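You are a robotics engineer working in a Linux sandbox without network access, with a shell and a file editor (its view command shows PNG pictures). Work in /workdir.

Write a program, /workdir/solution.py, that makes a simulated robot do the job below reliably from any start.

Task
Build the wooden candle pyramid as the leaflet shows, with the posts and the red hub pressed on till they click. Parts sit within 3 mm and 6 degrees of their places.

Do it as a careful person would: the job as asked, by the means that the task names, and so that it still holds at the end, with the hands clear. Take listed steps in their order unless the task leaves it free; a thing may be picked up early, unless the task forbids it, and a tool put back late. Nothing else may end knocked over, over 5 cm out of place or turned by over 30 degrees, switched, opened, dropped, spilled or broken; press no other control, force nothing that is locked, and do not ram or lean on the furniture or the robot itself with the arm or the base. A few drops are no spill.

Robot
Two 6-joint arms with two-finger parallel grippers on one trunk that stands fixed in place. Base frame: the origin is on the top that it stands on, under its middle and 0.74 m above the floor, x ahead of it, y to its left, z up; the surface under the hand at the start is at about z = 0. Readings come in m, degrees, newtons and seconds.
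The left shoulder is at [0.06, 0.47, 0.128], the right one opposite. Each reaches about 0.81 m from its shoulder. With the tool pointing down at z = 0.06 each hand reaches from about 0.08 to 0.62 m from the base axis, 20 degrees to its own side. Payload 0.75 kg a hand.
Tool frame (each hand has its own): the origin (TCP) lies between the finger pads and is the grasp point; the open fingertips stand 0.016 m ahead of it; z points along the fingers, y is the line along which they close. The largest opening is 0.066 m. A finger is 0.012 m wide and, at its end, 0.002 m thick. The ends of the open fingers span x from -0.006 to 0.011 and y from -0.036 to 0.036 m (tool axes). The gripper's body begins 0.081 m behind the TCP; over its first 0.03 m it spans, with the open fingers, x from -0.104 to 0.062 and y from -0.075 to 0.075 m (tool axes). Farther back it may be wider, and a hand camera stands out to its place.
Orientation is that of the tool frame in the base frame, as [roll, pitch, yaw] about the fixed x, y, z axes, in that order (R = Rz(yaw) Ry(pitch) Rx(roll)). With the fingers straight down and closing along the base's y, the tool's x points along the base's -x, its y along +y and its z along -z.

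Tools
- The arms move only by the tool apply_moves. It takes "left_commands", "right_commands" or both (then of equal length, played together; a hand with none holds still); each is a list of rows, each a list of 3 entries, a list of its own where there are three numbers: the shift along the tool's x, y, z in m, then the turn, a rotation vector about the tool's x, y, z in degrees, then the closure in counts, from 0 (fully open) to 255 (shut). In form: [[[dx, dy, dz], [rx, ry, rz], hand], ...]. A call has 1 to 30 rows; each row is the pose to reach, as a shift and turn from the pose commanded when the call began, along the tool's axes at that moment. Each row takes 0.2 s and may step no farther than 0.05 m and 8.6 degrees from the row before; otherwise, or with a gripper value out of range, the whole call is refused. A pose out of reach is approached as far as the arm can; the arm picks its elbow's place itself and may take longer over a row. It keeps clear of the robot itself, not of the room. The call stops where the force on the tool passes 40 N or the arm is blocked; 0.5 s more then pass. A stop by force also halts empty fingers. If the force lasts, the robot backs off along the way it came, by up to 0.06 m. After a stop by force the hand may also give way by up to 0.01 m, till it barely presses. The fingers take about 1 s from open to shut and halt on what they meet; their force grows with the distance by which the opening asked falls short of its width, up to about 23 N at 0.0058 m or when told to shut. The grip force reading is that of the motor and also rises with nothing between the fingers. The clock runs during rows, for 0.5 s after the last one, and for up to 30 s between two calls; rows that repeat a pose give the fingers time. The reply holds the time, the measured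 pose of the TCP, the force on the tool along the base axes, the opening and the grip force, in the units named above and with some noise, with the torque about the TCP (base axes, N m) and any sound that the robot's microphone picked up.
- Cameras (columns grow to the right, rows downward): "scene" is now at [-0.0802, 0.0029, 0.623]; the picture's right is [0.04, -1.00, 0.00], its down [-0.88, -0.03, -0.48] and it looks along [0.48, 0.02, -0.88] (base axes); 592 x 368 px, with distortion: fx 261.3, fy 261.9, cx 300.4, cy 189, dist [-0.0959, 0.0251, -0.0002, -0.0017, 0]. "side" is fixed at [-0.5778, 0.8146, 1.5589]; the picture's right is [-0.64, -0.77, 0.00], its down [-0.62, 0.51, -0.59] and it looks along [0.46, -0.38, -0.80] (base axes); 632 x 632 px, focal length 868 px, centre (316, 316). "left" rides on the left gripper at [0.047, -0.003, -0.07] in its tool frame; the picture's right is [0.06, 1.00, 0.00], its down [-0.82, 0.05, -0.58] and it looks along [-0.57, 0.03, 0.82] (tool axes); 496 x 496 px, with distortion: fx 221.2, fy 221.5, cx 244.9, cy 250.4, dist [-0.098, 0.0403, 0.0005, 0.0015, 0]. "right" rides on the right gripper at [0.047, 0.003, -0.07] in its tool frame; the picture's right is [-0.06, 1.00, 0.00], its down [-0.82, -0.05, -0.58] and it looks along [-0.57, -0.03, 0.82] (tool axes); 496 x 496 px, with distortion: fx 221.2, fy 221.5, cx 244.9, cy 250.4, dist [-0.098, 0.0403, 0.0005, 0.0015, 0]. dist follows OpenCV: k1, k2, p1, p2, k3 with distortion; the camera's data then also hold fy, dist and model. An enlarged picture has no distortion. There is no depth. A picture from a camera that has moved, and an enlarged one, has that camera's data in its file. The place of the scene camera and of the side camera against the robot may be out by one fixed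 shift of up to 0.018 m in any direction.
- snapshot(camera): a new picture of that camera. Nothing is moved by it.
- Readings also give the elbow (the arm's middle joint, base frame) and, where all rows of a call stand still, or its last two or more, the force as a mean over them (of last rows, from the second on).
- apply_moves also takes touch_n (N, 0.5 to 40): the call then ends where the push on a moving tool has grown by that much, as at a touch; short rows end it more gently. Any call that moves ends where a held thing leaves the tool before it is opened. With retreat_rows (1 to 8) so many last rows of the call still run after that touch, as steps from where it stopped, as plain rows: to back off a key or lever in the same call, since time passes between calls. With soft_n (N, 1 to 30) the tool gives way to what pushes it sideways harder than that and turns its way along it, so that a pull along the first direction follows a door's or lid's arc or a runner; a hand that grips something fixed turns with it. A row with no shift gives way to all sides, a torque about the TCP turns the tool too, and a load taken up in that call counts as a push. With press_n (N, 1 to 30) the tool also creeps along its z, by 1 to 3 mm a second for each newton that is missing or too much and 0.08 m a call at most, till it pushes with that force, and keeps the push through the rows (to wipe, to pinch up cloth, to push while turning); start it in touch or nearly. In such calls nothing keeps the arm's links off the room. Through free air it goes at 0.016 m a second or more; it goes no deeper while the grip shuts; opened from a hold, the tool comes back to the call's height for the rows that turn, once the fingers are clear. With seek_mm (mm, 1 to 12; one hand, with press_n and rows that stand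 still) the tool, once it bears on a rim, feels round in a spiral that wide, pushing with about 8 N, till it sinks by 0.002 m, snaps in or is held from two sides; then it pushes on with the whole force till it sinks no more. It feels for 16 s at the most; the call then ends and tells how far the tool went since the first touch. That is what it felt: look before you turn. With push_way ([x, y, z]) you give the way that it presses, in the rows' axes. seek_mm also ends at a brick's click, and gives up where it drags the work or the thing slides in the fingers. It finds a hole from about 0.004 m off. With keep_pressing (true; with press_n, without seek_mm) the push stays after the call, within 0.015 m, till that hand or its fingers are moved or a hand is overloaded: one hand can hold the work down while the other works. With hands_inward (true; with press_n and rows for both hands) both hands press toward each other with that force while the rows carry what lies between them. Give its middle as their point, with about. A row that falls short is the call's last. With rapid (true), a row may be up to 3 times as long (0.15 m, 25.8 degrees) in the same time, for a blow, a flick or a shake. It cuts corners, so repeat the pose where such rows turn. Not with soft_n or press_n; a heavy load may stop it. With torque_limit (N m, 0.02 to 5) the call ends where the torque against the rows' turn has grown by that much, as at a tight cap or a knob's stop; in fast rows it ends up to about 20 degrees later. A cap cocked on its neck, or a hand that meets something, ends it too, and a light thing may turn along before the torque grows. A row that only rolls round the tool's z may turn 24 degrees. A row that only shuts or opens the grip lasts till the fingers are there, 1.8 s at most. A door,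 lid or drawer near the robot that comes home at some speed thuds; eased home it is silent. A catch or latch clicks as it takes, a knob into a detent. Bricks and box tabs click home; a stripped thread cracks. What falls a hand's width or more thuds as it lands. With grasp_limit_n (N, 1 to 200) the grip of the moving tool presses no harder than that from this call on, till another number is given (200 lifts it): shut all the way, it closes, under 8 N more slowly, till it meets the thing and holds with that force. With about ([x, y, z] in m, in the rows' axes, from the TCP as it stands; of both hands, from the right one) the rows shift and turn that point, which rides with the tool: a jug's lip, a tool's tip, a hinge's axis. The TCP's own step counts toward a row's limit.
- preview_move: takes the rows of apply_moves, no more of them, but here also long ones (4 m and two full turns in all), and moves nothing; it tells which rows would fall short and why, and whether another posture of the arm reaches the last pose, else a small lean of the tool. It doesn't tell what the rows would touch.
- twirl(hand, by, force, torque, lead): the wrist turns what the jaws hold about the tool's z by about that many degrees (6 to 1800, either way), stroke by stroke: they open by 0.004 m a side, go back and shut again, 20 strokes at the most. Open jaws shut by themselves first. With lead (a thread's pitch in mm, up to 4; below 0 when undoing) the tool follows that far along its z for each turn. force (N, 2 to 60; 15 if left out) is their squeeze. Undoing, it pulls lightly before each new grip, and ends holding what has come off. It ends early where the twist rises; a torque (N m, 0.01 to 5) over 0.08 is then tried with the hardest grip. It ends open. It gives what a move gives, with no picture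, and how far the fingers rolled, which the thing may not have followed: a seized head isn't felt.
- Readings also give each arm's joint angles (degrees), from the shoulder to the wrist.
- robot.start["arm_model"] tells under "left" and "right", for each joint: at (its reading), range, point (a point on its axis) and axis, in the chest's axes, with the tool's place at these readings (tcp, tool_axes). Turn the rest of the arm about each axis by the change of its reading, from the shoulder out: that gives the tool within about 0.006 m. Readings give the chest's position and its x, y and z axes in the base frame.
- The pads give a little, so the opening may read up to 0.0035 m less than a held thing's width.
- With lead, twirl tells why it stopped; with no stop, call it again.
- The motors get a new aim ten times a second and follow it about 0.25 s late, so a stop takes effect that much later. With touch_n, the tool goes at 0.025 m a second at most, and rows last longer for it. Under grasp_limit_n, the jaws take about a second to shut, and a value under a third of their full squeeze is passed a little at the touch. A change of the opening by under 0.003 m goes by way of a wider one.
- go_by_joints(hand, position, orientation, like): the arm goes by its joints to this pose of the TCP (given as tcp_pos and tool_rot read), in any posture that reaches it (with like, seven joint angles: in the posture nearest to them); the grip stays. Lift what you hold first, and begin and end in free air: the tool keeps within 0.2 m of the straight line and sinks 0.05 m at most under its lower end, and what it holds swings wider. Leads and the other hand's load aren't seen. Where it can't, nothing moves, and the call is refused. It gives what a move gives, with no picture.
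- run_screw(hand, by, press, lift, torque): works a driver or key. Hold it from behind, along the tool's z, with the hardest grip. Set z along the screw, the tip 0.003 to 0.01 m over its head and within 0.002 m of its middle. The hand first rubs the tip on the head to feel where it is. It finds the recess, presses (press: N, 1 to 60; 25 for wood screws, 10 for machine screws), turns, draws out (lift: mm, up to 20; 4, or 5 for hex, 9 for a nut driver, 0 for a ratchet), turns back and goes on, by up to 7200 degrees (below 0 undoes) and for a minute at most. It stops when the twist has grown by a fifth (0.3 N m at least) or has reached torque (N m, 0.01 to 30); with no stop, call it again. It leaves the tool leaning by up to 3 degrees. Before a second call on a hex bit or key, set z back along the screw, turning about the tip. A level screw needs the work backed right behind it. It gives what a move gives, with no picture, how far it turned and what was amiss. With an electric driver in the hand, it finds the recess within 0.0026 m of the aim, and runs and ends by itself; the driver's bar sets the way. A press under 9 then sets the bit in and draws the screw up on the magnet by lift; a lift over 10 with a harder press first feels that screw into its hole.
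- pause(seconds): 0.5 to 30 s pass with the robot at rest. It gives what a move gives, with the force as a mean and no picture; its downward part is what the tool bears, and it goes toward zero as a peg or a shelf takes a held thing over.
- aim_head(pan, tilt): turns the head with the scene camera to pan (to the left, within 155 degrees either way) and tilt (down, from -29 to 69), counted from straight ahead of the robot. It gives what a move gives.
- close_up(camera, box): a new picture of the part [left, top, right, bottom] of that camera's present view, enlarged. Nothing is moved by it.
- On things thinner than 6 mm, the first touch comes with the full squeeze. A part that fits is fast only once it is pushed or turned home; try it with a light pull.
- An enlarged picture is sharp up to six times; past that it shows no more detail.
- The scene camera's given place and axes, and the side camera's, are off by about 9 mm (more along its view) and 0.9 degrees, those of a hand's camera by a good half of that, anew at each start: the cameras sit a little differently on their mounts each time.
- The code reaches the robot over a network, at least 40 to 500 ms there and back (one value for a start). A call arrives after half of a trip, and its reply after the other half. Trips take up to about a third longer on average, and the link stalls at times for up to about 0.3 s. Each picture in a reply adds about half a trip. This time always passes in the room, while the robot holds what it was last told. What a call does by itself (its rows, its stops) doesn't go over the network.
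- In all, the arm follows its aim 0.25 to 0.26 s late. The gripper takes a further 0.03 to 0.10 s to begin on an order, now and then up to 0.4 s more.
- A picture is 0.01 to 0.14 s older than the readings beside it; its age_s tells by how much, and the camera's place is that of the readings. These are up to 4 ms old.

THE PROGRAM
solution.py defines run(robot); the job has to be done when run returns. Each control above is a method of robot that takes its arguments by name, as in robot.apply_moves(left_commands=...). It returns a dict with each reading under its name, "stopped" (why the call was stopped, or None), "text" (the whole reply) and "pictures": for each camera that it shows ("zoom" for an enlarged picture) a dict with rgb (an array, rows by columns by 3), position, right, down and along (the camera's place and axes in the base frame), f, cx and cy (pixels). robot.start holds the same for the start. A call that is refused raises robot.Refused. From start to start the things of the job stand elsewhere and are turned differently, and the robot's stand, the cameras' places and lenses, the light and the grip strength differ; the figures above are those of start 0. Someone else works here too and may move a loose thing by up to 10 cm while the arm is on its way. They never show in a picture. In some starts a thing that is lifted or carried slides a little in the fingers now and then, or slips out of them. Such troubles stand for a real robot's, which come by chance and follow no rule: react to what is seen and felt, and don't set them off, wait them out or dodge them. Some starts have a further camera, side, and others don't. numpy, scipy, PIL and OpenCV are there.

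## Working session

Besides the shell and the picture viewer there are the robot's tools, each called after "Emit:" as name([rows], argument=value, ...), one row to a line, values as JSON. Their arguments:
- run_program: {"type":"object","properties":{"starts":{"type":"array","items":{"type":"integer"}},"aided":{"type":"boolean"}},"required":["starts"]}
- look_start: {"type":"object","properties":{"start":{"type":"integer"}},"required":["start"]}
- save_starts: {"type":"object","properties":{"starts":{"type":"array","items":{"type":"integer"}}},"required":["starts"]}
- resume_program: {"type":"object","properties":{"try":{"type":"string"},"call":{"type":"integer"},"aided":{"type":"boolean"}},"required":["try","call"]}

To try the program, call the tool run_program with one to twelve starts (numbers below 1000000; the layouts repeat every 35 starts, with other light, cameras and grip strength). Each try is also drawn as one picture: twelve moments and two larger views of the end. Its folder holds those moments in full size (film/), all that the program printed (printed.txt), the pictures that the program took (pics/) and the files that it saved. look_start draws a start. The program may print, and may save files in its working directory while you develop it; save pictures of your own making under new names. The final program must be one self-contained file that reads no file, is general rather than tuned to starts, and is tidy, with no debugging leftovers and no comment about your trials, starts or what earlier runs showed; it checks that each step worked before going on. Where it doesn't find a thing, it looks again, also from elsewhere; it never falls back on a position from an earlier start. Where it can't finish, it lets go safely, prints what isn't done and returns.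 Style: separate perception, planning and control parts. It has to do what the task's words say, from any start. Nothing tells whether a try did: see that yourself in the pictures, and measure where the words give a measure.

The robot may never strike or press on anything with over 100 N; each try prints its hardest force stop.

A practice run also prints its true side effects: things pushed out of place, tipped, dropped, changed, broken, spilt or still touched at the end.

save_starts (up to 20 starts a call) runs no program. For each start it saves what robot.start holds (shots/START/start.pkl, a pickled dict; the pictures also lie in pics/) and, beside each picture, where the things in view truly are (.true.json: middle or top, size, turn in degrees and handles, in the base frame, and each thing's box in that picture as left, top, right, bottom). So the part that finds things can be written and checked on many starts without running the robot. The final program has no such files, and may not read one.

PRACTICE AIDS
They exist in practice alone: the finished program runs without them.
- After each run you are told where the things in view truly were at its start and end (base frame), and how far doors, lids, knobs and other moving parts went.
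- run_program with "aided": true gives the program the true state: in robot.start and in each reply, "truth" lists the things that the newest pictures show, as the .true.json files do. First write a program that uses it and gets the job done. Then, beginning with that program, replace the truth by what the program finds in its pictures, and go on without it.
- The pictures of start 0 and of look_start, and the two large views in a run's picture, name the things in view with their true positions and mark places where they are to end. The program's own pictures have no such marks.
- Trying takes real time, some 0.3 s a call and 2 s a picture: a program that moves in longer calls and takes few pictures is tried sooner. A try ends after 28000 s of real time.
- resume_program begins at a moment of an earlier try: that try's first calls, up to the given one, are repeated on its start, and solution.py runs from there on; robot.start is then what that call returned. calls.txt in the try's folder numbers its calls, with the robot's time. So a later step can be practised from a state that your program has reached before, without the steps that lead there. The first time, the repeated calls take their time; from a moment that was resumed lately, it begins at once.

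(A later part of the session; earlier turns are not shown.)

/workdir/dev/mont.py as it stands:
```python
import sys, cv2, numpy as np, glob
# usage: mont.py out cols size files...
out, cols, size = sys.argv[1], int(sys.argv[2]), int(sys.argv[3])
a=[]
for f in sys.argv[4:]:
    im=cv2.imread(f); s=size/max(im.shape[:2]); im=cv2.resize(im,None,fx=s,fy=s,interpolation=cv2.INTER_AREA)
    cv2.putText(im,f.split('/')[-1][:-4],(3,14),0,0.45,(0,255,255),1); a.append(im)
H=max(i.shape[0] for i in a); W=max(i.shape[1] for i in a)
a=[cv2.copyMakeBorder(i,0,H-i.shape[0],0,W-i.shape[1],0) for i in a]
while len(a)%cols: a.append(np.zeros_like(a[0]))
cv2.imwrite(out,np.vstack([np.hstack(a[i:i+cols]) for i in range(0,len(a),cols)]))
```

Emit:
run_program(starts=[35000,35001,35002,35003,35004,35005,35006,35007,35008,35009,35010,35011])

```text
start 35000: the program ran to its end; ended at 800 s after 543 calls; force stops 0; side effects: none; picture: runs/044_start35000/film.png
truly, at the start (base frame, m): pyramid base middle [0.394, -0.011, 0.016], turned -68.0 degrees; turntable middle [0.498, -0.279, 0.076], turned -177.0 degrees; wooden snowman middle [0.282, -0.396, 0.025], turned 106.0 degrees; wooden snowman middle [0.134, 0.05, 0.025], turned 170.0 degrees; wooden snowman middle [0.241, -0.255, 0.025], turned -145.0 degrees; small red candle middle [0.472, -0.178, 0.028], turned -52.0 degrees; small red candle middle [0.179, 0.044, 0.028], turned -81.0 degrees; red crossbar middle [0.255, 0.41, 0.006], turned -165.0 degrees; wooden vane middle [0.266, 0.544, 0.006], turned -34.0 degrees; wooden vane middle [0.145, 0.254, 0.006], turned 170.0 degrees; wooden vane middle [0.369, 0.343, 0.02], turned -180.0 degrees; wooden vane middle [0.266, 0.196, 0.006], turned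 114.0 degrees; wooden vane middle [0.503, 0.31, 0.006], turned -126.0 degrees; wooden vane middle [0.494, 0.209, 0.006], turned 152.0 degrees; turned post middle [0.231, -0.109, 0.061], turned -92.0 degrees; turned post middle [0.508, -0.381, 0.061], turned -85.0 degrees
truly, at the end (base frame, m): pyramid base middle [0.394, -0.011, 0.016], turned -68.0 degrees; turntable middle [0.394, -0.011, 0.095], turned 57.0 degrees; wooden snowman middle [0.364, -0.027, 0.052], turned -48.0 degrees; wooden snowman middle [0.395, 0.023, 0.052], turned -104.0 degrees; wooden snowman middle [0.423, -0.03, 0.052], turned 77.0 degrees; small red candle middle [0.47, 0.019, 0.046], turned -48.0 degrees; small red candle middle [0.318, -0.041, 0.046], turned -108.0 degrees; red crossbar middle [0.394, -0.011, 0.127], turned 112.0 degrees; wooden vane middle [0.389, -0.078, 0.174], turned -94.0 degrees; wooden vane middle [0.449, -0.049, 0.174], turned -34.0 degrees; wooden vane middle [0.399, 0.055, 0.174], turned 86.0 degrees; wooden vane middle [0.454, 0.018, 0.175], turned 26.0 degrees; wooden vane middle [0.339, 0.026, 0.174], turned 146.0 degrees; wooden vane middle [0.334, -0.04, 0.175], turned -154.0 degrees; turned post middle [0.367, 0.057, 0.077], turned -69.0 degrees; turned post middle [0.422, -0.08, 0.077], turned -48.0 degrees
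The pyramid is built.

start 35001: the program ran to its end; ended at 1099 s after 731 calls; force stops 0; side effects: none; picture: runs/044_start35001/film.png
truly, at the start (base frame, m): pyramid base middle [0.302, -0.104, 0.016], turned -15.0 degrees; turntable middle [0.446, -0.336, 0.076], turned -176.0 degrees; wooden snowman middle [0.13, -0.363, 0.025], turned 54.0 degrees; wooden snowman middle [0.293, -0.427, 0.025], turned 72.0 degrees; wooden snowman middle [0.315, -0.283, 0.025], turned 166.0 degrees; small red candle middle [0.129, -0.296, 0.028], turned 171.0 degrees; small red candle middle [0.551, -0.244, 0.028], turned 142.0 degrees; red crossbar middle [0.19, 0.067, 0.006], turned -171.0 degrees; wooden vane middle [0.347, 0.234, 0.006], turned -62.0 degrees; wooden vane middle [0.191, 0.347, 0.006], turned -67.0 degrees; wooden vane middle [0.311, 0.395, 0.006], turned 4.0 degrees; wooden vane middle [0.134, 0.194, 0.006], turned -45.0 degrees; wooden vane middle [0.487, 0.298, 0.006], turned 60.0 degrees; wooden vane middle [0.473, -0.056, 0.006], turned 67.0 degrees; turned post middle [0.34, -0.356, 0.061], turned -116.0 degrees; turned post middle [0.272, -0.378, 0.061], turned -87.0 degrees
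truly, at the end (base frame, m): pyramid base middle [0.302, -0.104, 0.016], turned -16.0 degrees; turntable middle [0.302, -0.104, 0.095], turned 46.0 degrees; wooden snowman middle [0.327, -0.128, 0.052], turned -50.0 degrees; wooden snowman middle [0.269, -0.114, 0.052], turned -20.0 degrees; wooden snowman middle [0.31, -0.071, 0.052], turned 116.0 degrees; small red candle middle [0.28, -0.184, 0.046], turned 10.0 degrees; small red candle middle [0.324, -0.025, 0.046], turned 99.0 degrees; red crossbar middle [0.302, -0.104, 0.127], turned 164.0 degrees; wooden vane middle [0.319, -0.04, 0.174], turned 75.0 degrees; wooden vane middle [0.366, -0.087, 0.174], turned 15.0 degrees; wooden vane middle [0.238, -0.122, 0.175], turned -165.0 degrees; wooden vane middle [0.349, -0.151, 0.174], turned -45.0 degrees; wooden vane middle [0.285, -0.169, 0.174], turned -105.0 degrees; wooden vane middle [0.254, -0.058, 0.174], turned 135.0 degrees; turned post middle [0.231, -0.084, 0.077], turned -116.0 degrees; turned post middle [0.373, -0.124, 0.077], turned -100.0 degrees
Setback: the turntable has turned in the fingers
Setback: the candle has turned in the fingers
The pyramid is built.

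start 35002: the program ran to its end; ended at 2222 s after 1386 calls; force stops 0; side effects: none; picture: runs/044_start35002/film.png
truly, at the start (base frame, m): pyramid base middle [0.341, -0.004, 0.016], turned -91.0 degrees; turntable middle [0.487, -0.293, 0.076], turned -91.0 degrees; wooden snowman middle [0.165, -0.036, 0.025], turned 133.0 degrees; wooden snowman middle [0.406, -0.15, 0.025], turned -46.0 degrees; wooden snowman middle [0.232, -0.337, 0.025], turned 131.0 degrees; small red candle middle [0.271, -0.145, 0.028], turned -17.0 degrees; small red candle middle [0.288, -0.253, 0.028], turned -54.0 degrees; red crossbar middle [0.147, 0.309, 0.006], turned 122.0 degrees; wooden vane middle [0.311, 0.346, 0.006], turned -91.0 degrees; wooden vane middle [0.493, 0.364, 0.006], turned -94.0 degrees; wooden vane middle [0.532, 0.04, 0.006], turned -103.0 degrees; wooden vane middle [0.502, 0.234, 0.006], turned -21.0 degrees; wooden vane middle [0.293, 0.179, 0.006], turned -171.0 degrees; wooden vane middle [0.137, 0.104, 0.006], turned -137.0 degrees; turned post middle [0.319, -0.205, 0.061], turned -114.0 degrees; turned post middle [0.333, -0.363, 0.061], turned -67.0 degrees
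truly, at the end (base frame, m): pyramid base middle [0.341, -0.004, 0.016], turned -91.0 degrees; turntable middle [0.341, -0.004, 0.095], turned 80.0 degrees; wooden snowman middle [0.375, -0.01, 0.052], turned 34.0 degrees; wooden snowman middle [0.33, 0.028, 0.052], turned 110.0 degrees; wooden snowman middle [0.319, -0.03, 0.052], turned 166.0 degrees; small red candle middle [0.423, -0.005, 0.046], turned -22.0 degrees; small red candle middle [0.259, -0.003, 0.046], turned -93.0 degrees; red crossbar middle [0.341, -0.004, 0.127], turned 89.0 degrees; wooden vane middle [0.347, -0.07, 0.175], turned -85.0 degrees; wooden vane middle [0.281, 0.024, 0.175], turned 155.0 degrees; wooden vane middle [0.336, 0.063, 0.174], turned 95.0 degrees; wooden vane middle [0.401, -0.032, 0.174], turned -25.0 degrees; wooden vane middle [0.287, -0.042, 0.175], turned -145.0 degrees; wooden vane middle [0.396, 0.034, 0.174], turned 35.0 degrees; turned post middle [0.34, -0.078, 0.077], turned -100.0 degrees; turned post middle [0.342, 0.07, 0.077], turned -139.0 degrees
Setback: the crossbar is not where it was
Setback: the crossbar is not in the hand as it should be
Setback: the crossbar is not in the hand as it should be
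Setback: the crossbar is not in the hand as it should be
Setback: the crossbar is not in the hand as it should be
Setback: the crossbar would not go in
Setback: the crossbar is not in the hand as it should be
Setback: the crossbar is not in the hand as it should be
Setback: the crossbar is not in the hand as it should be
Setback: the crossbar is not in the hand as it should be
Setback: the crossbar is not in the hand as it should be
Setback: the crossbar is not in the hand as it should be
Setback: the crossbar is not in the hand as it should be
Setback: the crossbar is not in the hand as it should be
Setback: the crossbar would not go in
Setback: the crossbar would not go in
Setback: the crossbar would not go in
Setback: the crossbar is not in the hand as it should be
Setback: the crossbar is not in the hand as it should be
Setback: the crossbar is not in the hand as it should be
Setback: the crossbar is not in the hand as it should be
Setback: the crossbar would not go in
Setback: the crossbar has turned in the fingers
The pyramid is built.

start 35003: the program ran to its end; ended at 947 s after 614 calls; force stops 0; side effects: none; picture: runs/044_start35003/film.png
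truly, at the start (base frame, m): pyramid base middle [0.331, -0.063, 0.016], turned -88.0 degrees; turntable middle [0.431, -0.263, 0.076], turned -6.0 degrees; wooden snowman middle [0.438, -0.43, 0.025], turned -104.0 degrees; wooden snowman middle [0.516, -0.27, 0.025], turned 99.0 degrees; wooden snowman middle [0.278, -0.387, 0.025], turned 106.0 degrees; small red candle middle [0.403, -0.35, 0.028], turned 125.0 degrees; small red candle middle [0.297, -0.289, 0.028], turned 122.0 degrees; red crossbar middle [0.275, 0.159, 0.006], turned -90.0 degrees; wooden vane middle [0.502, 0.411, 0.006], turned 67.0 degrees; wooden vane middle [0.388, 0.448, 0.006], turned 62.0 degrees; wooden vane middle [0.285, 0.347, 0.006], turned 106.0 degrees; wooden vane middle [0.369, 0.193, 0.02], turned -180.0 degrees; wooden vane middle [0.493, 0.164, 0.006], turned -58.0 degrees; wooden vane middle [0.161, 0.151, 0.006], turned 125.0 degrees; turned post middle [0.245, -0.315, 0.061], turned -87.0 degrees; turned post middle [0.505, -0.463, 0.061], turned -88.0 degrees
truly, at the end (base frame, m): pyramid base middle [0.331, -0.063, 0.016], turned -88.0 degrees; turntable middle [0.331, -0.063, 0.095], turned 137.0 degrees; wooden snowman middle [0.297, -0.055, 0.052], turned -103.0 degrees; wooden snowman middle [0.354, -0.038, 0.052], turned -33.0 degrees; wooden snowman middle [0.34, -0.096, 0.052], turned 152.0 degrees; small red candle middle [0.413, -0.061, 0.046], turned 148.0 degrees; small red candle middle [0.249, -0.066, 0.046], turned 147.0 degrees; red crossbar middle [0.33, -0.063, 0.127], turned -88.0 degrees; wooden vane middle [0.328, 0.003, 0.174], turned 92.0 degrees; wooden vane middle [0.272, -0.032, 0.175], turned 152.0 degrees; wooden vane middle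 [0.274, -0.098, 0.175], turned -148.0 degrees; wooden vane middle [0.333, -0.129, 0.174], turned -88.0 degrees; wooden vane middle [0.387, -0.028, 0.174], turned 32.0 degrees; wooden vane middle [0.389, -0.094, 0.174], turned -28.0 degrees; turned post middle [0.329, 0.011, 0.077], turned -70.0 degrees; turned post middle [0.333, -0.137, 0.077], turned -41.0 degrees
Setback: the turntable has turned in the fingers
The pyramid is built.

start 35004: the program ran to its end; ended at 968 s after 587 calls; force stops 0; side effects: none; picture: runs/044_start35004/film.png
truly, at the start (base frame, m): pyramid base middle [0.286, -0.052, 0.016], turned 179.0 degrees; turntable middle [0.12, -0.264, 0.076], turned -161.0 degrees; wooden snowman middle [0.496, -0.194, 0.025], turned 146.0 degrees; wooden snowman middle [0.299, -0.411, 0.025], turned -79.0 degrees; wooden snowman middle [0.427, -0.197, 0.025], turned -53.0 degrees; small red candle middle [0.223, -0.261, 0.028], turned -21.0 degrees; small red candle middle [0.284, -0.34, 0.028], turned -66.0 degrees; red crossbar middle [0.16, 0.285, 0.006], turned 110.0 degrees; wooden vane middle [0.209, 0.482, 0.006], turned -109.0 degrees; wooden vane middle [0.319, 0.343, 0.02], turned -180.0 degrees; wooden vane middle [0.319, 0.293, 0.02], turned -180.0 degrees; wooden vane middle [0.277, 0.175, 0.006], turned -145.0 degrees; wooden vane middle [0.464, 0.13, 0.006], turned -130.0 degrees; wooden vane middle [0.095, 0.076, 0.006], turned 110.0 degrees; turned post middle [0.377, -0.284, 0.061], turned -129.0 degrees; turned post middle [0.377, -0.378, 0.061], turned -97.0 degrees
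truly, at the end (base frame, m): pyramid base middle [0.286, -0.052, 0.016], turned 179.0 degrees; turntable middle [0.285, -0.052, 0.095], turned -23.0 degrees; wooden snowman middle [0.265, -0.024, 0.052], turned 6.0 degrees; wooden snowman middle [0.319, -0.048, 0.052], turned 45.0 degrees; wooden snowman middle [0.272, -0.083, 0.052], turned -4.0 degrees; small red candle middle [0.285, -0.134, 0.046], turned -15.0 degrees; small red candle middle [0.287, 0.03, 0.046], turned -45.0 degrees; red crossbar middle [0.285, -0.052, 0.127], turned 179.0 degrees; wooden vane middle [0.347, -0.027, 0.174], turned 22.0 degrees; wooden vane middle [0.276, -0.118, 0.175], turned -98.0 degrees; wooden vane middle [0.338, -0.093, 0.174], turned -38.0 degrees; wooden vane middle [0.224, -0.077, 0.175], turned -158.0 degrees; wooden vane middle [0.233, -0.011, 0.175], turned 142.0 degrees; wooden vane middle [0.295, 0.014, 0.174], turned 82.0 degrees; turned post middle [0.36, -0.053, 0.077], turned -130.0 degrees; turned post middle [0.212, -0.051, 0.077], turned -39.0 degrees
The pyramid is built.

start 35005: the program ran to its end; ended at 910 s after 535 calls; force stops 0; side effects: none; picture: runs/044_start35005/film.png
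truly, at the start (base frame, m): pyramid base middle [0.34, 0.023, 0.016], turned -90.0 degrees; turntable middle [0.392, -0.173, 0.076], turned 84.0 degrees; wooden snowman middle [0.172, -0.113, 0.025], turned 2.0 degrees; wooden snowman middle [0.253, -0.277, 0.025], turned 160.0 degrees; wooden snowman middle [0.211, -0.425, 0.025], turned -96.0 degrees; small red candle middle [0.183, -0.042, 0.028], turned -98.0 degrees; small red candle middle [0.225, -0.143, 0.028], turned -108.0 degrees; red crossbar middle [0.276, 0.27, 0.006], turned -94.0 degrees; wooden vane middle [0.205, 0.455, 0.006], turned -142.0 degrees; wooden vane middle [0.148, 0.305, 0.006], turned -159.0 degrees; wooden vane middle [0.503, 0.492, 0.006], turned 71.0 degrees; wooden vane middle [0.11, 0.117, 0.006], turned 159.0 degrees; wooden vane middle [0.483, 0.283, 0.006], turned 47.0 degrees; wooden vane middle [0.364, 0.215, 0.02], turned -174.0 degrees; turned post middle [0.315, -0.257, 0.061], turned -66.0 degrees; turned post middle [0.415, -0.41, 0.061], turned -64.0 degrees
truly, at the end (base frame, m): pyramid base middle [0.34, 0.023, 0.016], turned -90.0 degrees; turntable middle [0.34, 0.023, 0.095], turned -20.0 degrees; wooden snowman middle [0.373, 0.028, 0.052], turned -137.0 degrees; wooden snowman middle [0.318, 0.049, 0.052], turned 154.0 degrees; wooden snowman middle [0.328, -0.009, 0.052], turned 170.0 degrees; small red candle middle [0.258, 0.022, 0.046], turned -79.0 degrees; small red candle middle [0.422, 0.023, 0.046], turned -142.0 degrees; red crossbar middle [0.339, 0.022, 0.127], turned -90.0 degrees; wooden vane middle [0.402, 0.001, 0.174], turned -19.0 degrees; wooden vane middle [0.39, 0.066, 0.174], turned 41.0 degrees; wooden vane middle [0.29, -0.021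, 0.175], turned -139.0 degrees; wooden vane middle [0.327, 0.088, 0.174], turned 101.0 degrees; wooden vane middle [0.277, 0.044, 0.175], turned 161.0 degrees; wooden vane middle [0.352, -0.042, 0.175], turned -79.0 degrees; turned post middle [0.34, 0.097, 0.077], turned 175.0 degrees; turned post middle [0.34, -0.051, 0.077], turned -19.0 degrees
The pyramid is built.

start 35006: the program ran to its end; ended at 1178 s after 748 calls; force stops 0; side effects: none; picture: runs/044_start35006/film.png
truly, at the start (base frame, m): pyramid base middle [0.398, 0.03, 0.016], turned -91.0 degrees; turntable middle [0.426, -0.262, 0.076], turned 168.0 degrees; wooden snowman middle [0.552, -0.146, 0.025], turned -19.0 degrees; wooden snowman middle [0.116, -0.282, 0.025], turned 104.0 degrees; wooden snowman middle [0.557, -0.192, 0.025], turned -78.0 degrees; small red candle middle [0.566, -0.334, 0.028], turned 27.0 degrees; small red candle middle [0.201, -0.169, 0.028], turned -165.0 degrees; red crossbar middle [0.258, 0.281, 0.006], turned -89.0 degrees; wooden vane middle [0.275, 0.524, 0.006], turned 14.0 degrees; wooden vane middle [0.369, 0.393, 0.02], turned -180.0 degrees; wooden vane middle [0.369, 0.343, 0.02], turned -180.0 degrees; wooden vane middle [0.139, 0.196, 0.006], turned 84.0 degrees; wooden vane middle [0.494, 0.312, 0.006], turned -116.0 degrees; wooden vane middle [0.326, 0.261, 0.006], turned 36.0 degrees; turned post middle [0.24, -0.127, 0.061], turned -115.0 degrees; turned post middle [0.406, -0.38, 0.061], turned -92.0 degrees
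truly, at the end (base frame, m): pyramid base middle [0.399, 0.03, 0.016], turned -91.0 degrees; turntable middle [0.399, 0.031, 0.095], turned -18.0 degrees; wooden snowman middle [0.389, -0.002, 0.052], turned 60.0 degrees; wooden snowman middle [0.376, 0.056, 0.052], turned 103.0 degrees; wooden snowman middle [0.432, 0.038, 0.052], turned 55.0 degrees; small red candle middle [0.317, 0.032, 0.046], turned 67.0 degrees; small red candle middle [0.481, 0.029, 0.046], turned 157.0 degrees; red crossbar middle [0.399, 0.031, 0.127], turned -91.0 degrees; wooden vane middle [0.397, -0.036, 0.174], turned -91.0 degrees; wooden vane middle [0.34, -0.001, 0.174], turned -151.0 degrees; wooden vane middle [0.455, -0.004, 0.174], turned -31.0 degrees; wooden vane middle [0.457, 0.062, 0.174], turned 29.0 degrees; wooden vane middle [0.342, 0.066, 0.174], turned 148.0 degrees; wooden vane middle [0.4, 0.097, 0.175], turned 89.0 degrees; turned post middle [0.4, 0.104, 0.077], turned -87.0 degrees; turned post middle [0.398, -0.044, 0.077], turned -62.0 degrees
Setback: the candle has turned in the fingers
The pyramid is built.

start 35007: the program ran to its end; ended at 1034 s after 667 calls; force stops 0; side effects: none; picture: runs/044_start35007/film.png
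truly, at the start (base frame, m): pyramid base middle [0.322, 0.034, 0.016], turned -90.0 degrees; turntable middle [0.452, -0.157, 0.076], turned 90.0 degrees; wooden snowman middle [0.468, -0.076, 0.025], turned 88.0 degrees; wooden snowman middle [0.138, -0.066, 0.025], turned -160.0 degrees; wooden snowman middle [0.332, -0.153, 0.025], turned 91.0 degrees; small red candle middle [0.236, -0.108, 0.028], turned 24.0 degrees; small red candle middle [0.086, -0.231, 0.028], turned 51.0 degrees; red crossbar middle [0.456, 0.528, 0.006], turned 166.0 degrees; wooden vane middle [0.106, 0.172, 0.006], turned -125.0 degrees; wooden vane middle [0.478, 0.289, 0.006], turned 36.0 degrees; wooden vane middle [0.162, 0.354, 0.006], turned 4.0 degrees; wooden vane middle [0.366, 0.285, 0.02], turned 179.0 degrees; wooden vane middle [0.283, 0.209, 0.006], turned 14.0 degrees; wooden vane middle [0.544, 0.05, 0.006], turned -102.0 degrees; turned post middle [0.351, -0.211, 0.061], turned -66.0 degrees; turned post middle [0.384, -0.354, 0.061], turned -56.0 degrees
truly, at the end (base frame, m): pyramid base middle [0.322, 0.034, 0.016], turned -90.0 degrees; turntable middle [0.322, 0.034, 0.095], turned -160.0 degrees; wooden snowman middle [0.355, 0.028, 0.052], turned -146.0 degrees; wooden snowman middle [0.3, 0.008, 0.052], turned -94.0 degrees; wooden snowman middle [0.31, 0.066, 0.052], turned 112.0 degrees; small red candle middle [0.24, 0.035, 0.046], turned 23.0 degrees; small red candle middle [0.404, 0.034, 0.046], turned 36.0 degrees; red crossbar middle [0.322, 0.034, 0.127], turned 90.0 degrees; wooden vane middle [0.373, -0.008, 0.175], turned -39.0 degrees; wooden vane middle [0.311, -0.031, 0.175], turned -99.0 degrees; wooden vane middle [0.333, 0.1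, 0.174], turned 81.0 degrees; wooden vane middle [0.26, 0.011, 0.174], turned -159.0 degrees; wooden vane middle [0.384, 0.058, 0.174], turned 21.0 degrees; wooden vane middle [0.27, 0.076, 0.175], turned 141.0 degrees; turned post middle [0.322, -0.04, 0.077], turned -51.0 degrees; turned post middle [0.322, 0.108, 0.077], turned -161.0 degrees
The pyramid is built.

start 35008: the program ran to its end; ended at 957 s after 576 calls; force stops 0; side effects: none; picture: runs/044_start35008/film.png
truly, at the start (base frame, m): pyramid base middle [0.34, 0.023, 0.016], turned -90.0 degrees; turntable middle [0.288, -0.478, 0.076], turned 134.0 degrees; wooden snowman middle [0.513, 0.108, 0.025], turned 139.0 degrees; wooden snowman middle [0.232, -0.275, 0.025], turned 164.0 degrees; wooden snowman middle [0.265, -0.149, 0.025], turned -12.0 degrees; small red candle middle [0.414, -0.176, 0.028], turned 99.0 degrees; small red candle middle [0.484, 0.019, 0.028], turned 2.0 degrees; red crossbar middle [0.07, 0.129, 0.006], turned 87.0 degrees; wooden vane middle [0.37, 0.443, 0.02], turned 180.0 degrees; wooden vane middle [0.37, 0.393, 0.02], turned -180.0 degrees; wooden vane middle [0.208, 0.535, 0.006], turned 98.0 degrees; wooden vane middle [0.474, 0.324, 0.006], turned 49.0 degrees; wooden vane middle [0.486, 0.198, 0.006], turned -88.0 degrees; wooden vane middle [0.258, 0.234, 0.006], turned -72.0 degrees; turned post middle [0.367, -0.195, 0.061], turned -116.0 degrees; turned post middle [0.478, -0.356, 0.061], turned -89.0 degrees
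truly, at the end (base frame, m): pyramid base middle [0.34, 0.023, 0.016], turned -90.0 degrees; turntable middle [0.34, 0.023, 0.095], turned 111.0 degrees; wooden snowman middle [0.372, 0.036, 0.052], turned -33.0 degrees; wooden snowman middle [0.314, 0.045, 0.052], turned -26.0 degrees; wooden snowman middle [0.335, -0.011, 0.052], turned 162.0 degrees; small red candle middle [0.422, 0.023, 0.046], turned 152.0 degrees; small red candle middle [0.258, 0.023, 0.046], turned -16.0 degrees; red crossbar middle [0.34, 0.023, 0.127], turned 90.0 degrees; wooden vane middle [0.391, -0.019, 0.174], turned -39.0 degrees; wooden vane middle [0.402, 0.047, 0.175], turned 21.0 degrees; wooden vane middle [0.278, -0.001, 0.174], turned -159.0 degrees; wooden vane middle [0.288, 0.065, 0.174], turned 141.0 degrees; wooden vane middle [0.329, -0.042, 0.174], turned -99.0 degrees; wooden vane middle [0.351, 0.089, 0.175], turned 81.0 degrees; turned post middle [0.34, 0.097, 0.077], turned -41.0 degrees; turned post middle [0.34, -0.051, 0.077], turned -44.0 degrees
Setback: the hub is not where it was
Setback: the vane did not stay where it was put
The pyramid is built.

start 35009: the program ran to its end; ended at 1040 s after 692 calls; force stops 0; side effects: none; picture: runs/044_start35009/film.png
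truly, at the start (base frame, m): pyramid base middle [0.34, 0.023, 0.016], turned -90.0 degrees; turntable middle [0.527, -0.154, 0.076], turned 71.0 degrees; wooden snowman middle [0.236, -0.26, 0.025], turned -178.0 degrees; wooden snowman middle [0.181, 0.111, 0.025], turned 80.0 degrees; wooden snowman middle [0.522, -0.355, 0.025], turned 89.0 degrees; small red candle middle [0.351, -0.116, 0.028], turned 4.0 degrees; small red candle middle [0.398, -0.31, 0.028], turned 157.0 degrees; red crossbar middle [0.149, 0.209, 0.006], turned 25.0 degrees; wooden vane middle [0.512, 0.08, 0.006], turned -80.0 degrees; wooden vane middle [0.495, 0.313, 0.006], turned 173.0 degrees; wooden vane middle [0.498, 0.492, 0.006], turned 26.0 degrees; wooden vane middle [0.351, 0.29, 0.02], turned -178.0 degrees; wooden vane middle [0.141, 0.337, 0.006], turned 44.0 degrees; wooden vane middle [0.469, 0.231, 0.006], turned 47.0 degrees; turned post middle [0.351, -0.255, 0.061], turned -127.0 degrees; turned post middle [0.524, -0.317, 0.061], turned -91.0 degrees
truly, at the end (base frame, m): pyramid base middle [0.34, 0.024, 0.016], turned -90.0 degrees; turntable middle [0.34, 0.024, 0.095], turned -54.0 degrees; wooden snowman middle [0.372, 0.01, 0.052], turned 69.0 degrees; wooden snowman middle [0.337, 0.057, 0.052], turned -56.0 degrees; wooden snowman middle [0.313, 0.003, 0.052], turned 15.0 degrees; small red candle middle [0.258, 0.023, 0.046], turned 15.0 degrees; small red candle middle [0.422, 0.024, 0.046], turned -175.0 degrees; red crossbar middle [0.341, 0.024, 0.127], turned 90.0 degrees; wooden vane middle [0.352, 0.089, 0.175], turned 80.0 degrees; wooden vane middle [0.391, -0.019, 0.174], turned -40.0 degrees; wooden vane middle [0.29, 0.067, 0.174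], turned 140.0 degrees; wooden vane middle [0.403, 0.046, 0.174], turned 20.0 degrees; wooden vane middle [0.329, -0.042, 0.174], turned -100.0 degrees; wooden vane middle [0.278, 0.001, 0.175], turned -160.0 degrees; turned post middle [0.34, 0.098, 0.077], turned -97.0 degrees; turned post middle [0.34, -0.05, 0.077], turned -49.0 degrees
Setback: the right arm has no free way
The pyramid is built.

start 35010: the program ran to its end; ended at 923 s after 546 calls; force stops 0; side effects: none; picture: runs/044_start35010/film.png
truly, at the start (base frame, m): pyramid base middle [0.257, 0.032, 0.016], turned -6.0 degrees; turntable middle [0.316, -0.195, 0.076], turned -171.0 degrees; wooden snowman middle [0.446, -0.064, 0.025], turned -127.0 degrees; wooden snowman middle [0.091, -0.318, 0.025], turned -128.0 degrees; wooden snowman middle [0.193, -0.265, 0.025], turned -20.0 degrees; small red candle middle [0.277, -0.406, 0.028], turned 123.0 degrees; small red candle middle [0.389, -0.3, 0.028], turned 161.0 degrees; red crossbar middle [-0.024, 0.148, 0.006], turned -125.0 degrees; wooden vane middle [0.211, 0.492, 0.006], turned -144.0 degrees; wooden vane middle [0.385, 0.291, 0.006], turned 129.0 degrees; wooden vane middle [0.173, 0.348, 0.006], turned -78.0 degrees; wooden vane middle [0.071, 0.221, 0.006], turned 79.0 degrees; wooden vane middle [0.269, 0.243, 0.02], turned -180.0 degrees; wooden vane middle [0.27, 0.193, 0.02], turned -180.0 degrees; turned post middle [0.16, -0.2, 0.061], turned -84.0 degrees; turned post middle [0.197, -0.36, 0.061], turned -124.0 degrees
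truly, at the end (base frame, m): pyramid base middle [0.257, 0.032, 0.016], turned -6.0 degrees; turntable middle [0.257, 0.032, 0.095], turned 54.0 degrees; wooden snowman middle [0.26, 0.066, 0.052], turned 168.0 degrees; wooden snowman middle [0.284, 0.011, 0.052], turned 5.0 degrees; wooden snowman middle [0.225, 0.018, 0.052], turned 160.0 degrees; small red candle middle [0.266, 0.113, 0.046], turned 171.0 degrees; small red candle middle [0.248, -0.05, 0.046], turned -119.0 degrees; red crossbar middle [0.257, 0.032, 0.127], turned -6.0 degrees; wooden vane middle [0.205, -0.01, 0.174], turned -141.0 degrees; wooden vane middle [0.319, 0.009, 0.174], turned -21.0 degrees; wooden vane middle [0.308, 0.074, 0.174], turned 39.0 degrees; wooden vane middle [0.268, -0.034, 0.175], turned -81.0 degrees; wooden vane middle [0.194, 0.055, 0.175], turned 159.0 degrees; wooden vane middle [0.246, 0.097, 0.174], turned 99.0 degrees; turned post middle [0.183, 0.04, 0.077], turned -165.0 degrees; turned post middle [0.33, 0.024, 0.077], turned -160.0 degrees
Setback: the snowman did not stay where it was put
The pyramid is built.

start 35011: the program ran to its end; ended at 908 s after 597 calls; force stops 0; side effects: none; picture: runs/044_start35011/film.png
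truly, at the start (base frame, m): pyramid base middle [0.332, 0.03, 0.016], turned -89.0 degrees; turntable middle [0.393, -0.248, 0.076], turned 0.0 degrees; wooden snowman middle [0.371, -0.143, 0.025], turned -170.0 degrees; wooden snowman middle [0.191, -0.208, 0.025], turned 62.0 degrees; wooden snowman middle [0.212, -0.139, 0.025], turned -88.0 degrees; small red candle middle [0.109, -0.263, 0.028], turned -122.0 degrees; small red candle middle [0.284, -0.342, 0.028], turned 91.0 degrees; red crossbar middle [0.107, 0.089, 0.006], turned -113.0 degrees; wooden vane middle [0.508, 0.269, 0.006], turned -73.0 degrees; wooden vane middle [0.37, 0.393, 0.02], turned -180.0 degrees; wooden vane middle [0.34, 0.227, 0.006], turned -114.0 degrees; wooden vane middle [0.201, 0.48, 0.006], turned 43.0 degrees; wooden vane middle [0.219, 0.296, 0.006], turned 61.0 degrees; wooden vane middle [0.527, 0.123, 0.006], turned -112.0 degrees; turned post middle [0.315, -0.224, 0.061], turned -85.0 degrees; turned post middle [0.28, -0.285, 0.061], turned -95.0 degrees
truly, at the end (base frame, m): pyramid base middle [0.332, 0.03, 0.016], turned -89.0 degrees; turntable middle [0.332, 0.03, 0.095], turned 179.0 degrees; wooden snowman middle [0.333, 0.064, 0.052], turned 145.0 degrees; wooden snowman middle [0.302, 0.014, 0.052], turned -166.0 degrees; wooden snowman middle [0.361, 0.012, 0.052], turned 165.0 degrees; small red candle middle [0.415, 0.031, 0.046], turned 149.0 degrees; small red candle middle [0.25, 0.029, 0.046], turned 67.0 degrees; red crossbar middle [0.332, 0.03, 0.127], turned -89.0 degrees; wooden vane middle [0.38, 0.077, 0.174], turned 44.0 degrees; wooden vane middle [0.396, 0.012, 0.174], turned -16.0 degrees; wooden vane middle [0.349, -0.034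, 0.175], turned -76.0 degrees; wooden vane middle [0.316, 0.095, 0.174], turned 104.0 degrees; wooden vane middle [0.285, -0.016, 0.175], turned -136.0 degrees; wooden vane middle [0.268, 0.048, 0.175], turned 164.0 degrees; turned post middle [0.333, -0.044, 0.077], turned -54.0 degrees; turned post middle [0.331, 0.104, 0.077], turned -109.0 degrees
The pyramid is built.
```

```bash
cd /workdir && cp solution.py bak/solution_final_ctx11a.py; ls dev; D=runs/044_start35002; ls $D/pics | grep png | tr -d '_zoompng.' | awk '$1>270 && $1<620' | tr '\n' ' '; sed -n 300,303p $D/calls.txt | cut -c1-200
```

```text
__pycache__
aim2.py
aim3.py
aim4.py
aimfit.py
basefits.pkl
bot2.py
cal.py
calall.sh
colors0.py
devlib.py
dry.py
e_prev1.py
e_prev2.py
e_prev3.py
ent.py
ent2.py
ent2b.py
ent3.py
exp.py
f.sh
fake.py
fall.py
fit_base.pkl
fit_base2.pkl
fit_base3.pkl
fit_candle.pkl
fit_hub.pkl
fit_post.pkl
fit_snow.pkl
fit_tt.pkl
fit_vane.pkl
fit_vane2.pkl
foot.py
leaf.pkl
lib.py
lu.py
models0.py
mont.py
mounts.pkl
names.py
ovs.py
plot.py
refind.py
s_full1.py
scat.py
slid.py
stats.py
sub.py
survey_all.sh
t1.py
t10.py
t11.py
t12.py
t2.py
t3.py
t4.py
t5.py
t6.py
t7.py
t8.py
t9.py
trace.py
turn1.py
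two.py
u1.py
u2.py
u3.py
u4.py
u5.py
u6.py
u7.py
u8.py
u9.py
v1.py
v145.py
v2.py
v3.py
v4.py
w1.py
w2.py
w3.py
w4.py
w5.py
w6.py
w7.py
w8.py
w9.py
x1.py
x2.py
x3.py
x4.py
x5.py
y1.py
y2.py
y3.py
y4.py
y5.py
y6.py
y7.py
z1.py
z2.py
z3.py
z4.py
273 275 277 278 289 291 292 302 307 308 311 313 318 321 323 324 337 342 343 347 348 349 350 351 353 355 360 364 366 368 371 374 377 383 384 389 391 395 397 399 400 406 408 409 413 415 416 421 424 425 428 430 431 437 439 440 448 450 451 456 458 459 465 468 471 472 477 479 480 484 486 487 493 496 497 508 510 512 514 516 517 526 528 529 542 544 545 553 555 556 561 563 564 569 572 574 575 584 586 587 592 594 595 602 604 605 612 614 615 300 457.1 s apply_moves
301 457.2 s close_up
302 457.7 s close_up
303 463.7 s apply_moves
```

View /workdir/runs/044_start35002/film.png

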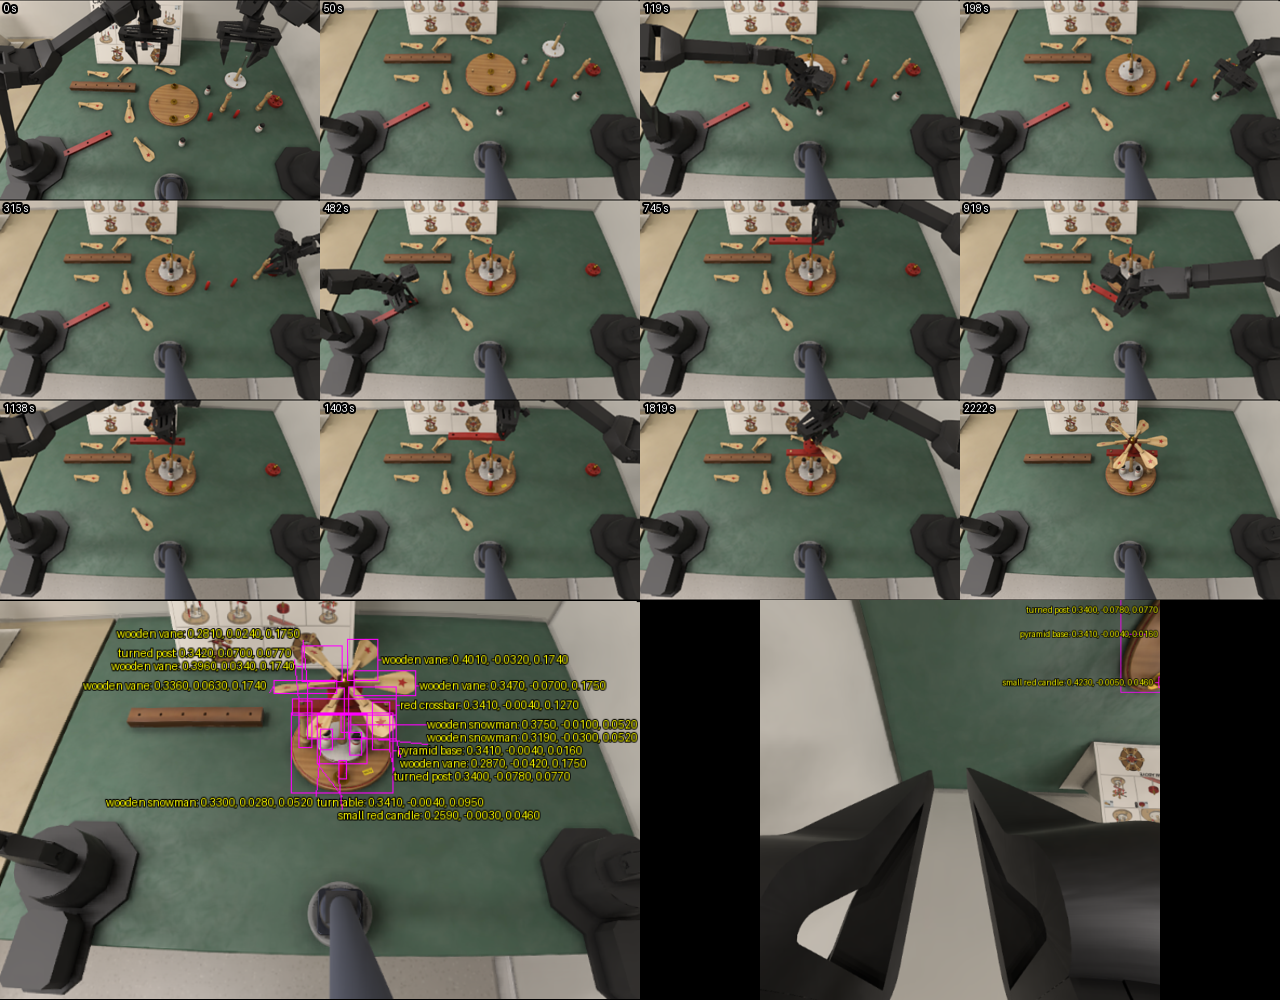

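```bash
cd /workdir && D=runs/044_start35002/pics; python dev/mont.py pics/v.png 5 300 $D/{307,308,318,321,323,324,337,343,353,355,360,364,366,368,371}_zoom.png; grep "crossbar" runs/042_start7002/log.txt | grep -v presence | cut -c1-170 | head -24
```

```text
[12|11]   fit 5 scene crossbar ok sup 0.94 n 208 sur 1.2 [-4.56  1.38  0.69  0.06 -0.06  4.25]
[12|11]   FOUND crossbar [165.7 298.3   0. ] yaw 122 tilt 0.0
[310|514] ===== PICK crossbar left cost 8.5 grip 8 spare False at [143.7 309.7   0. ] yaw 122 tilt 0.0 
[313|522]   fit 116 left crossbar FAIL sup 0.00/0.00 n 173 sur 0.0 [ 0.    0.06 -0.   -0.01 -0.   -0.  ]
[313|522]   FORGET crossbar [143.7 309.7   0. ] yaw 122 tilt 0.0
[315|522]   fit 117 left crossbar ok sup 0.64/0.69 n 178 sur 1.1 [ 0.76  2.96 -1.46 -0.91  0.22 -5.01]
[315|522]   FOUND crossbar [189.6 319.2  -0. ] yaw 126 tilt 0.0
[315|522] !!!!! SETBACK the crossbar is not where it was
[316|522] ===== PICK crossbar left cost 8.4 grip 8 spare False at [189.6 319.2  -0. ] yaw 126 tilt 0.0 
[318|527]   fit 118 left crossbar ok sup 0.51/0.51 n 172 sur 0.2 [-0.01  0.2  -0.51  0.19  0.   -0.03]
[320|529]   fit 119 left crossbar FAIL sup 0.49/0.49 n 166 sur 0.1 [ 0.    0.13 -0.27  0.11 -0.03 -0.01]
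[324|535]   fit 120 left crossbar FAIL sup 0.41/0.42/0.37/0.39/0.42/0.40/0.28/0.32/0.45/0.39/0.41 n 134 sur 0.9 [ 5.65  0.19 -4.5   0.32  5.2  -0.69]
[324|535] !!!!! SETBACK the crossbar is not in the hand as it should be
[325|538] ----- FIT crossbar left [340.9  -1.5 121. ] yaw 90 tilt 0.1
[328|547]   fit 121 left crossbar FAIL sup 0.25/0.29/0.37/0.41/0.17/0.41/0.28/0.41/0.33/0.27/0.31 n 143 sur 0.7 [-5.38  0.3  -9.87  0.38 20.82 -0.99]
[328|547] !!!!! SETBACK the crossbar is not in the hand as it should be
[333|556]   fit 123 scene crossbar FAIL sup 0.01/0.01 n 203 sur 0.2 [-0.19 -0.05  0.34 -0.03  0.62  0.07]
[333|556]   FORGET crossbar [371.9 427.  355.8] yaw 172 tilt 4.3
[358|572] ----- SET DOWN crossbar [137.9 299.8  14. ] yaw 28 tilt 169.9
[360|578]   fit 124 left crossbar FAIL sup 0.05/0.06 n 207 sur 0.9 [ -0.9  -12.75 -28.32   5.03  -2.46   1.48]
[365|591]   FORGET crossbar [340.8  -1.4 121. ] yaw 90 tilt 0.1
[371|597]   fit 125 right crossbar ok sup 0.96 n 48 sur 1.4 [ 1.79 -5.53 -0.04 -0.02  0.01 -6.06]
[371|597]   FOUND crossbar [260.7 106.3  -0. ] yaw 125 tilt 0.0
[373|609] ===== PICK crossbar left cost 4.6 grip 3 spare False at [260.7 106.3  -0. ] yaw 125 tilt 0.0 
```

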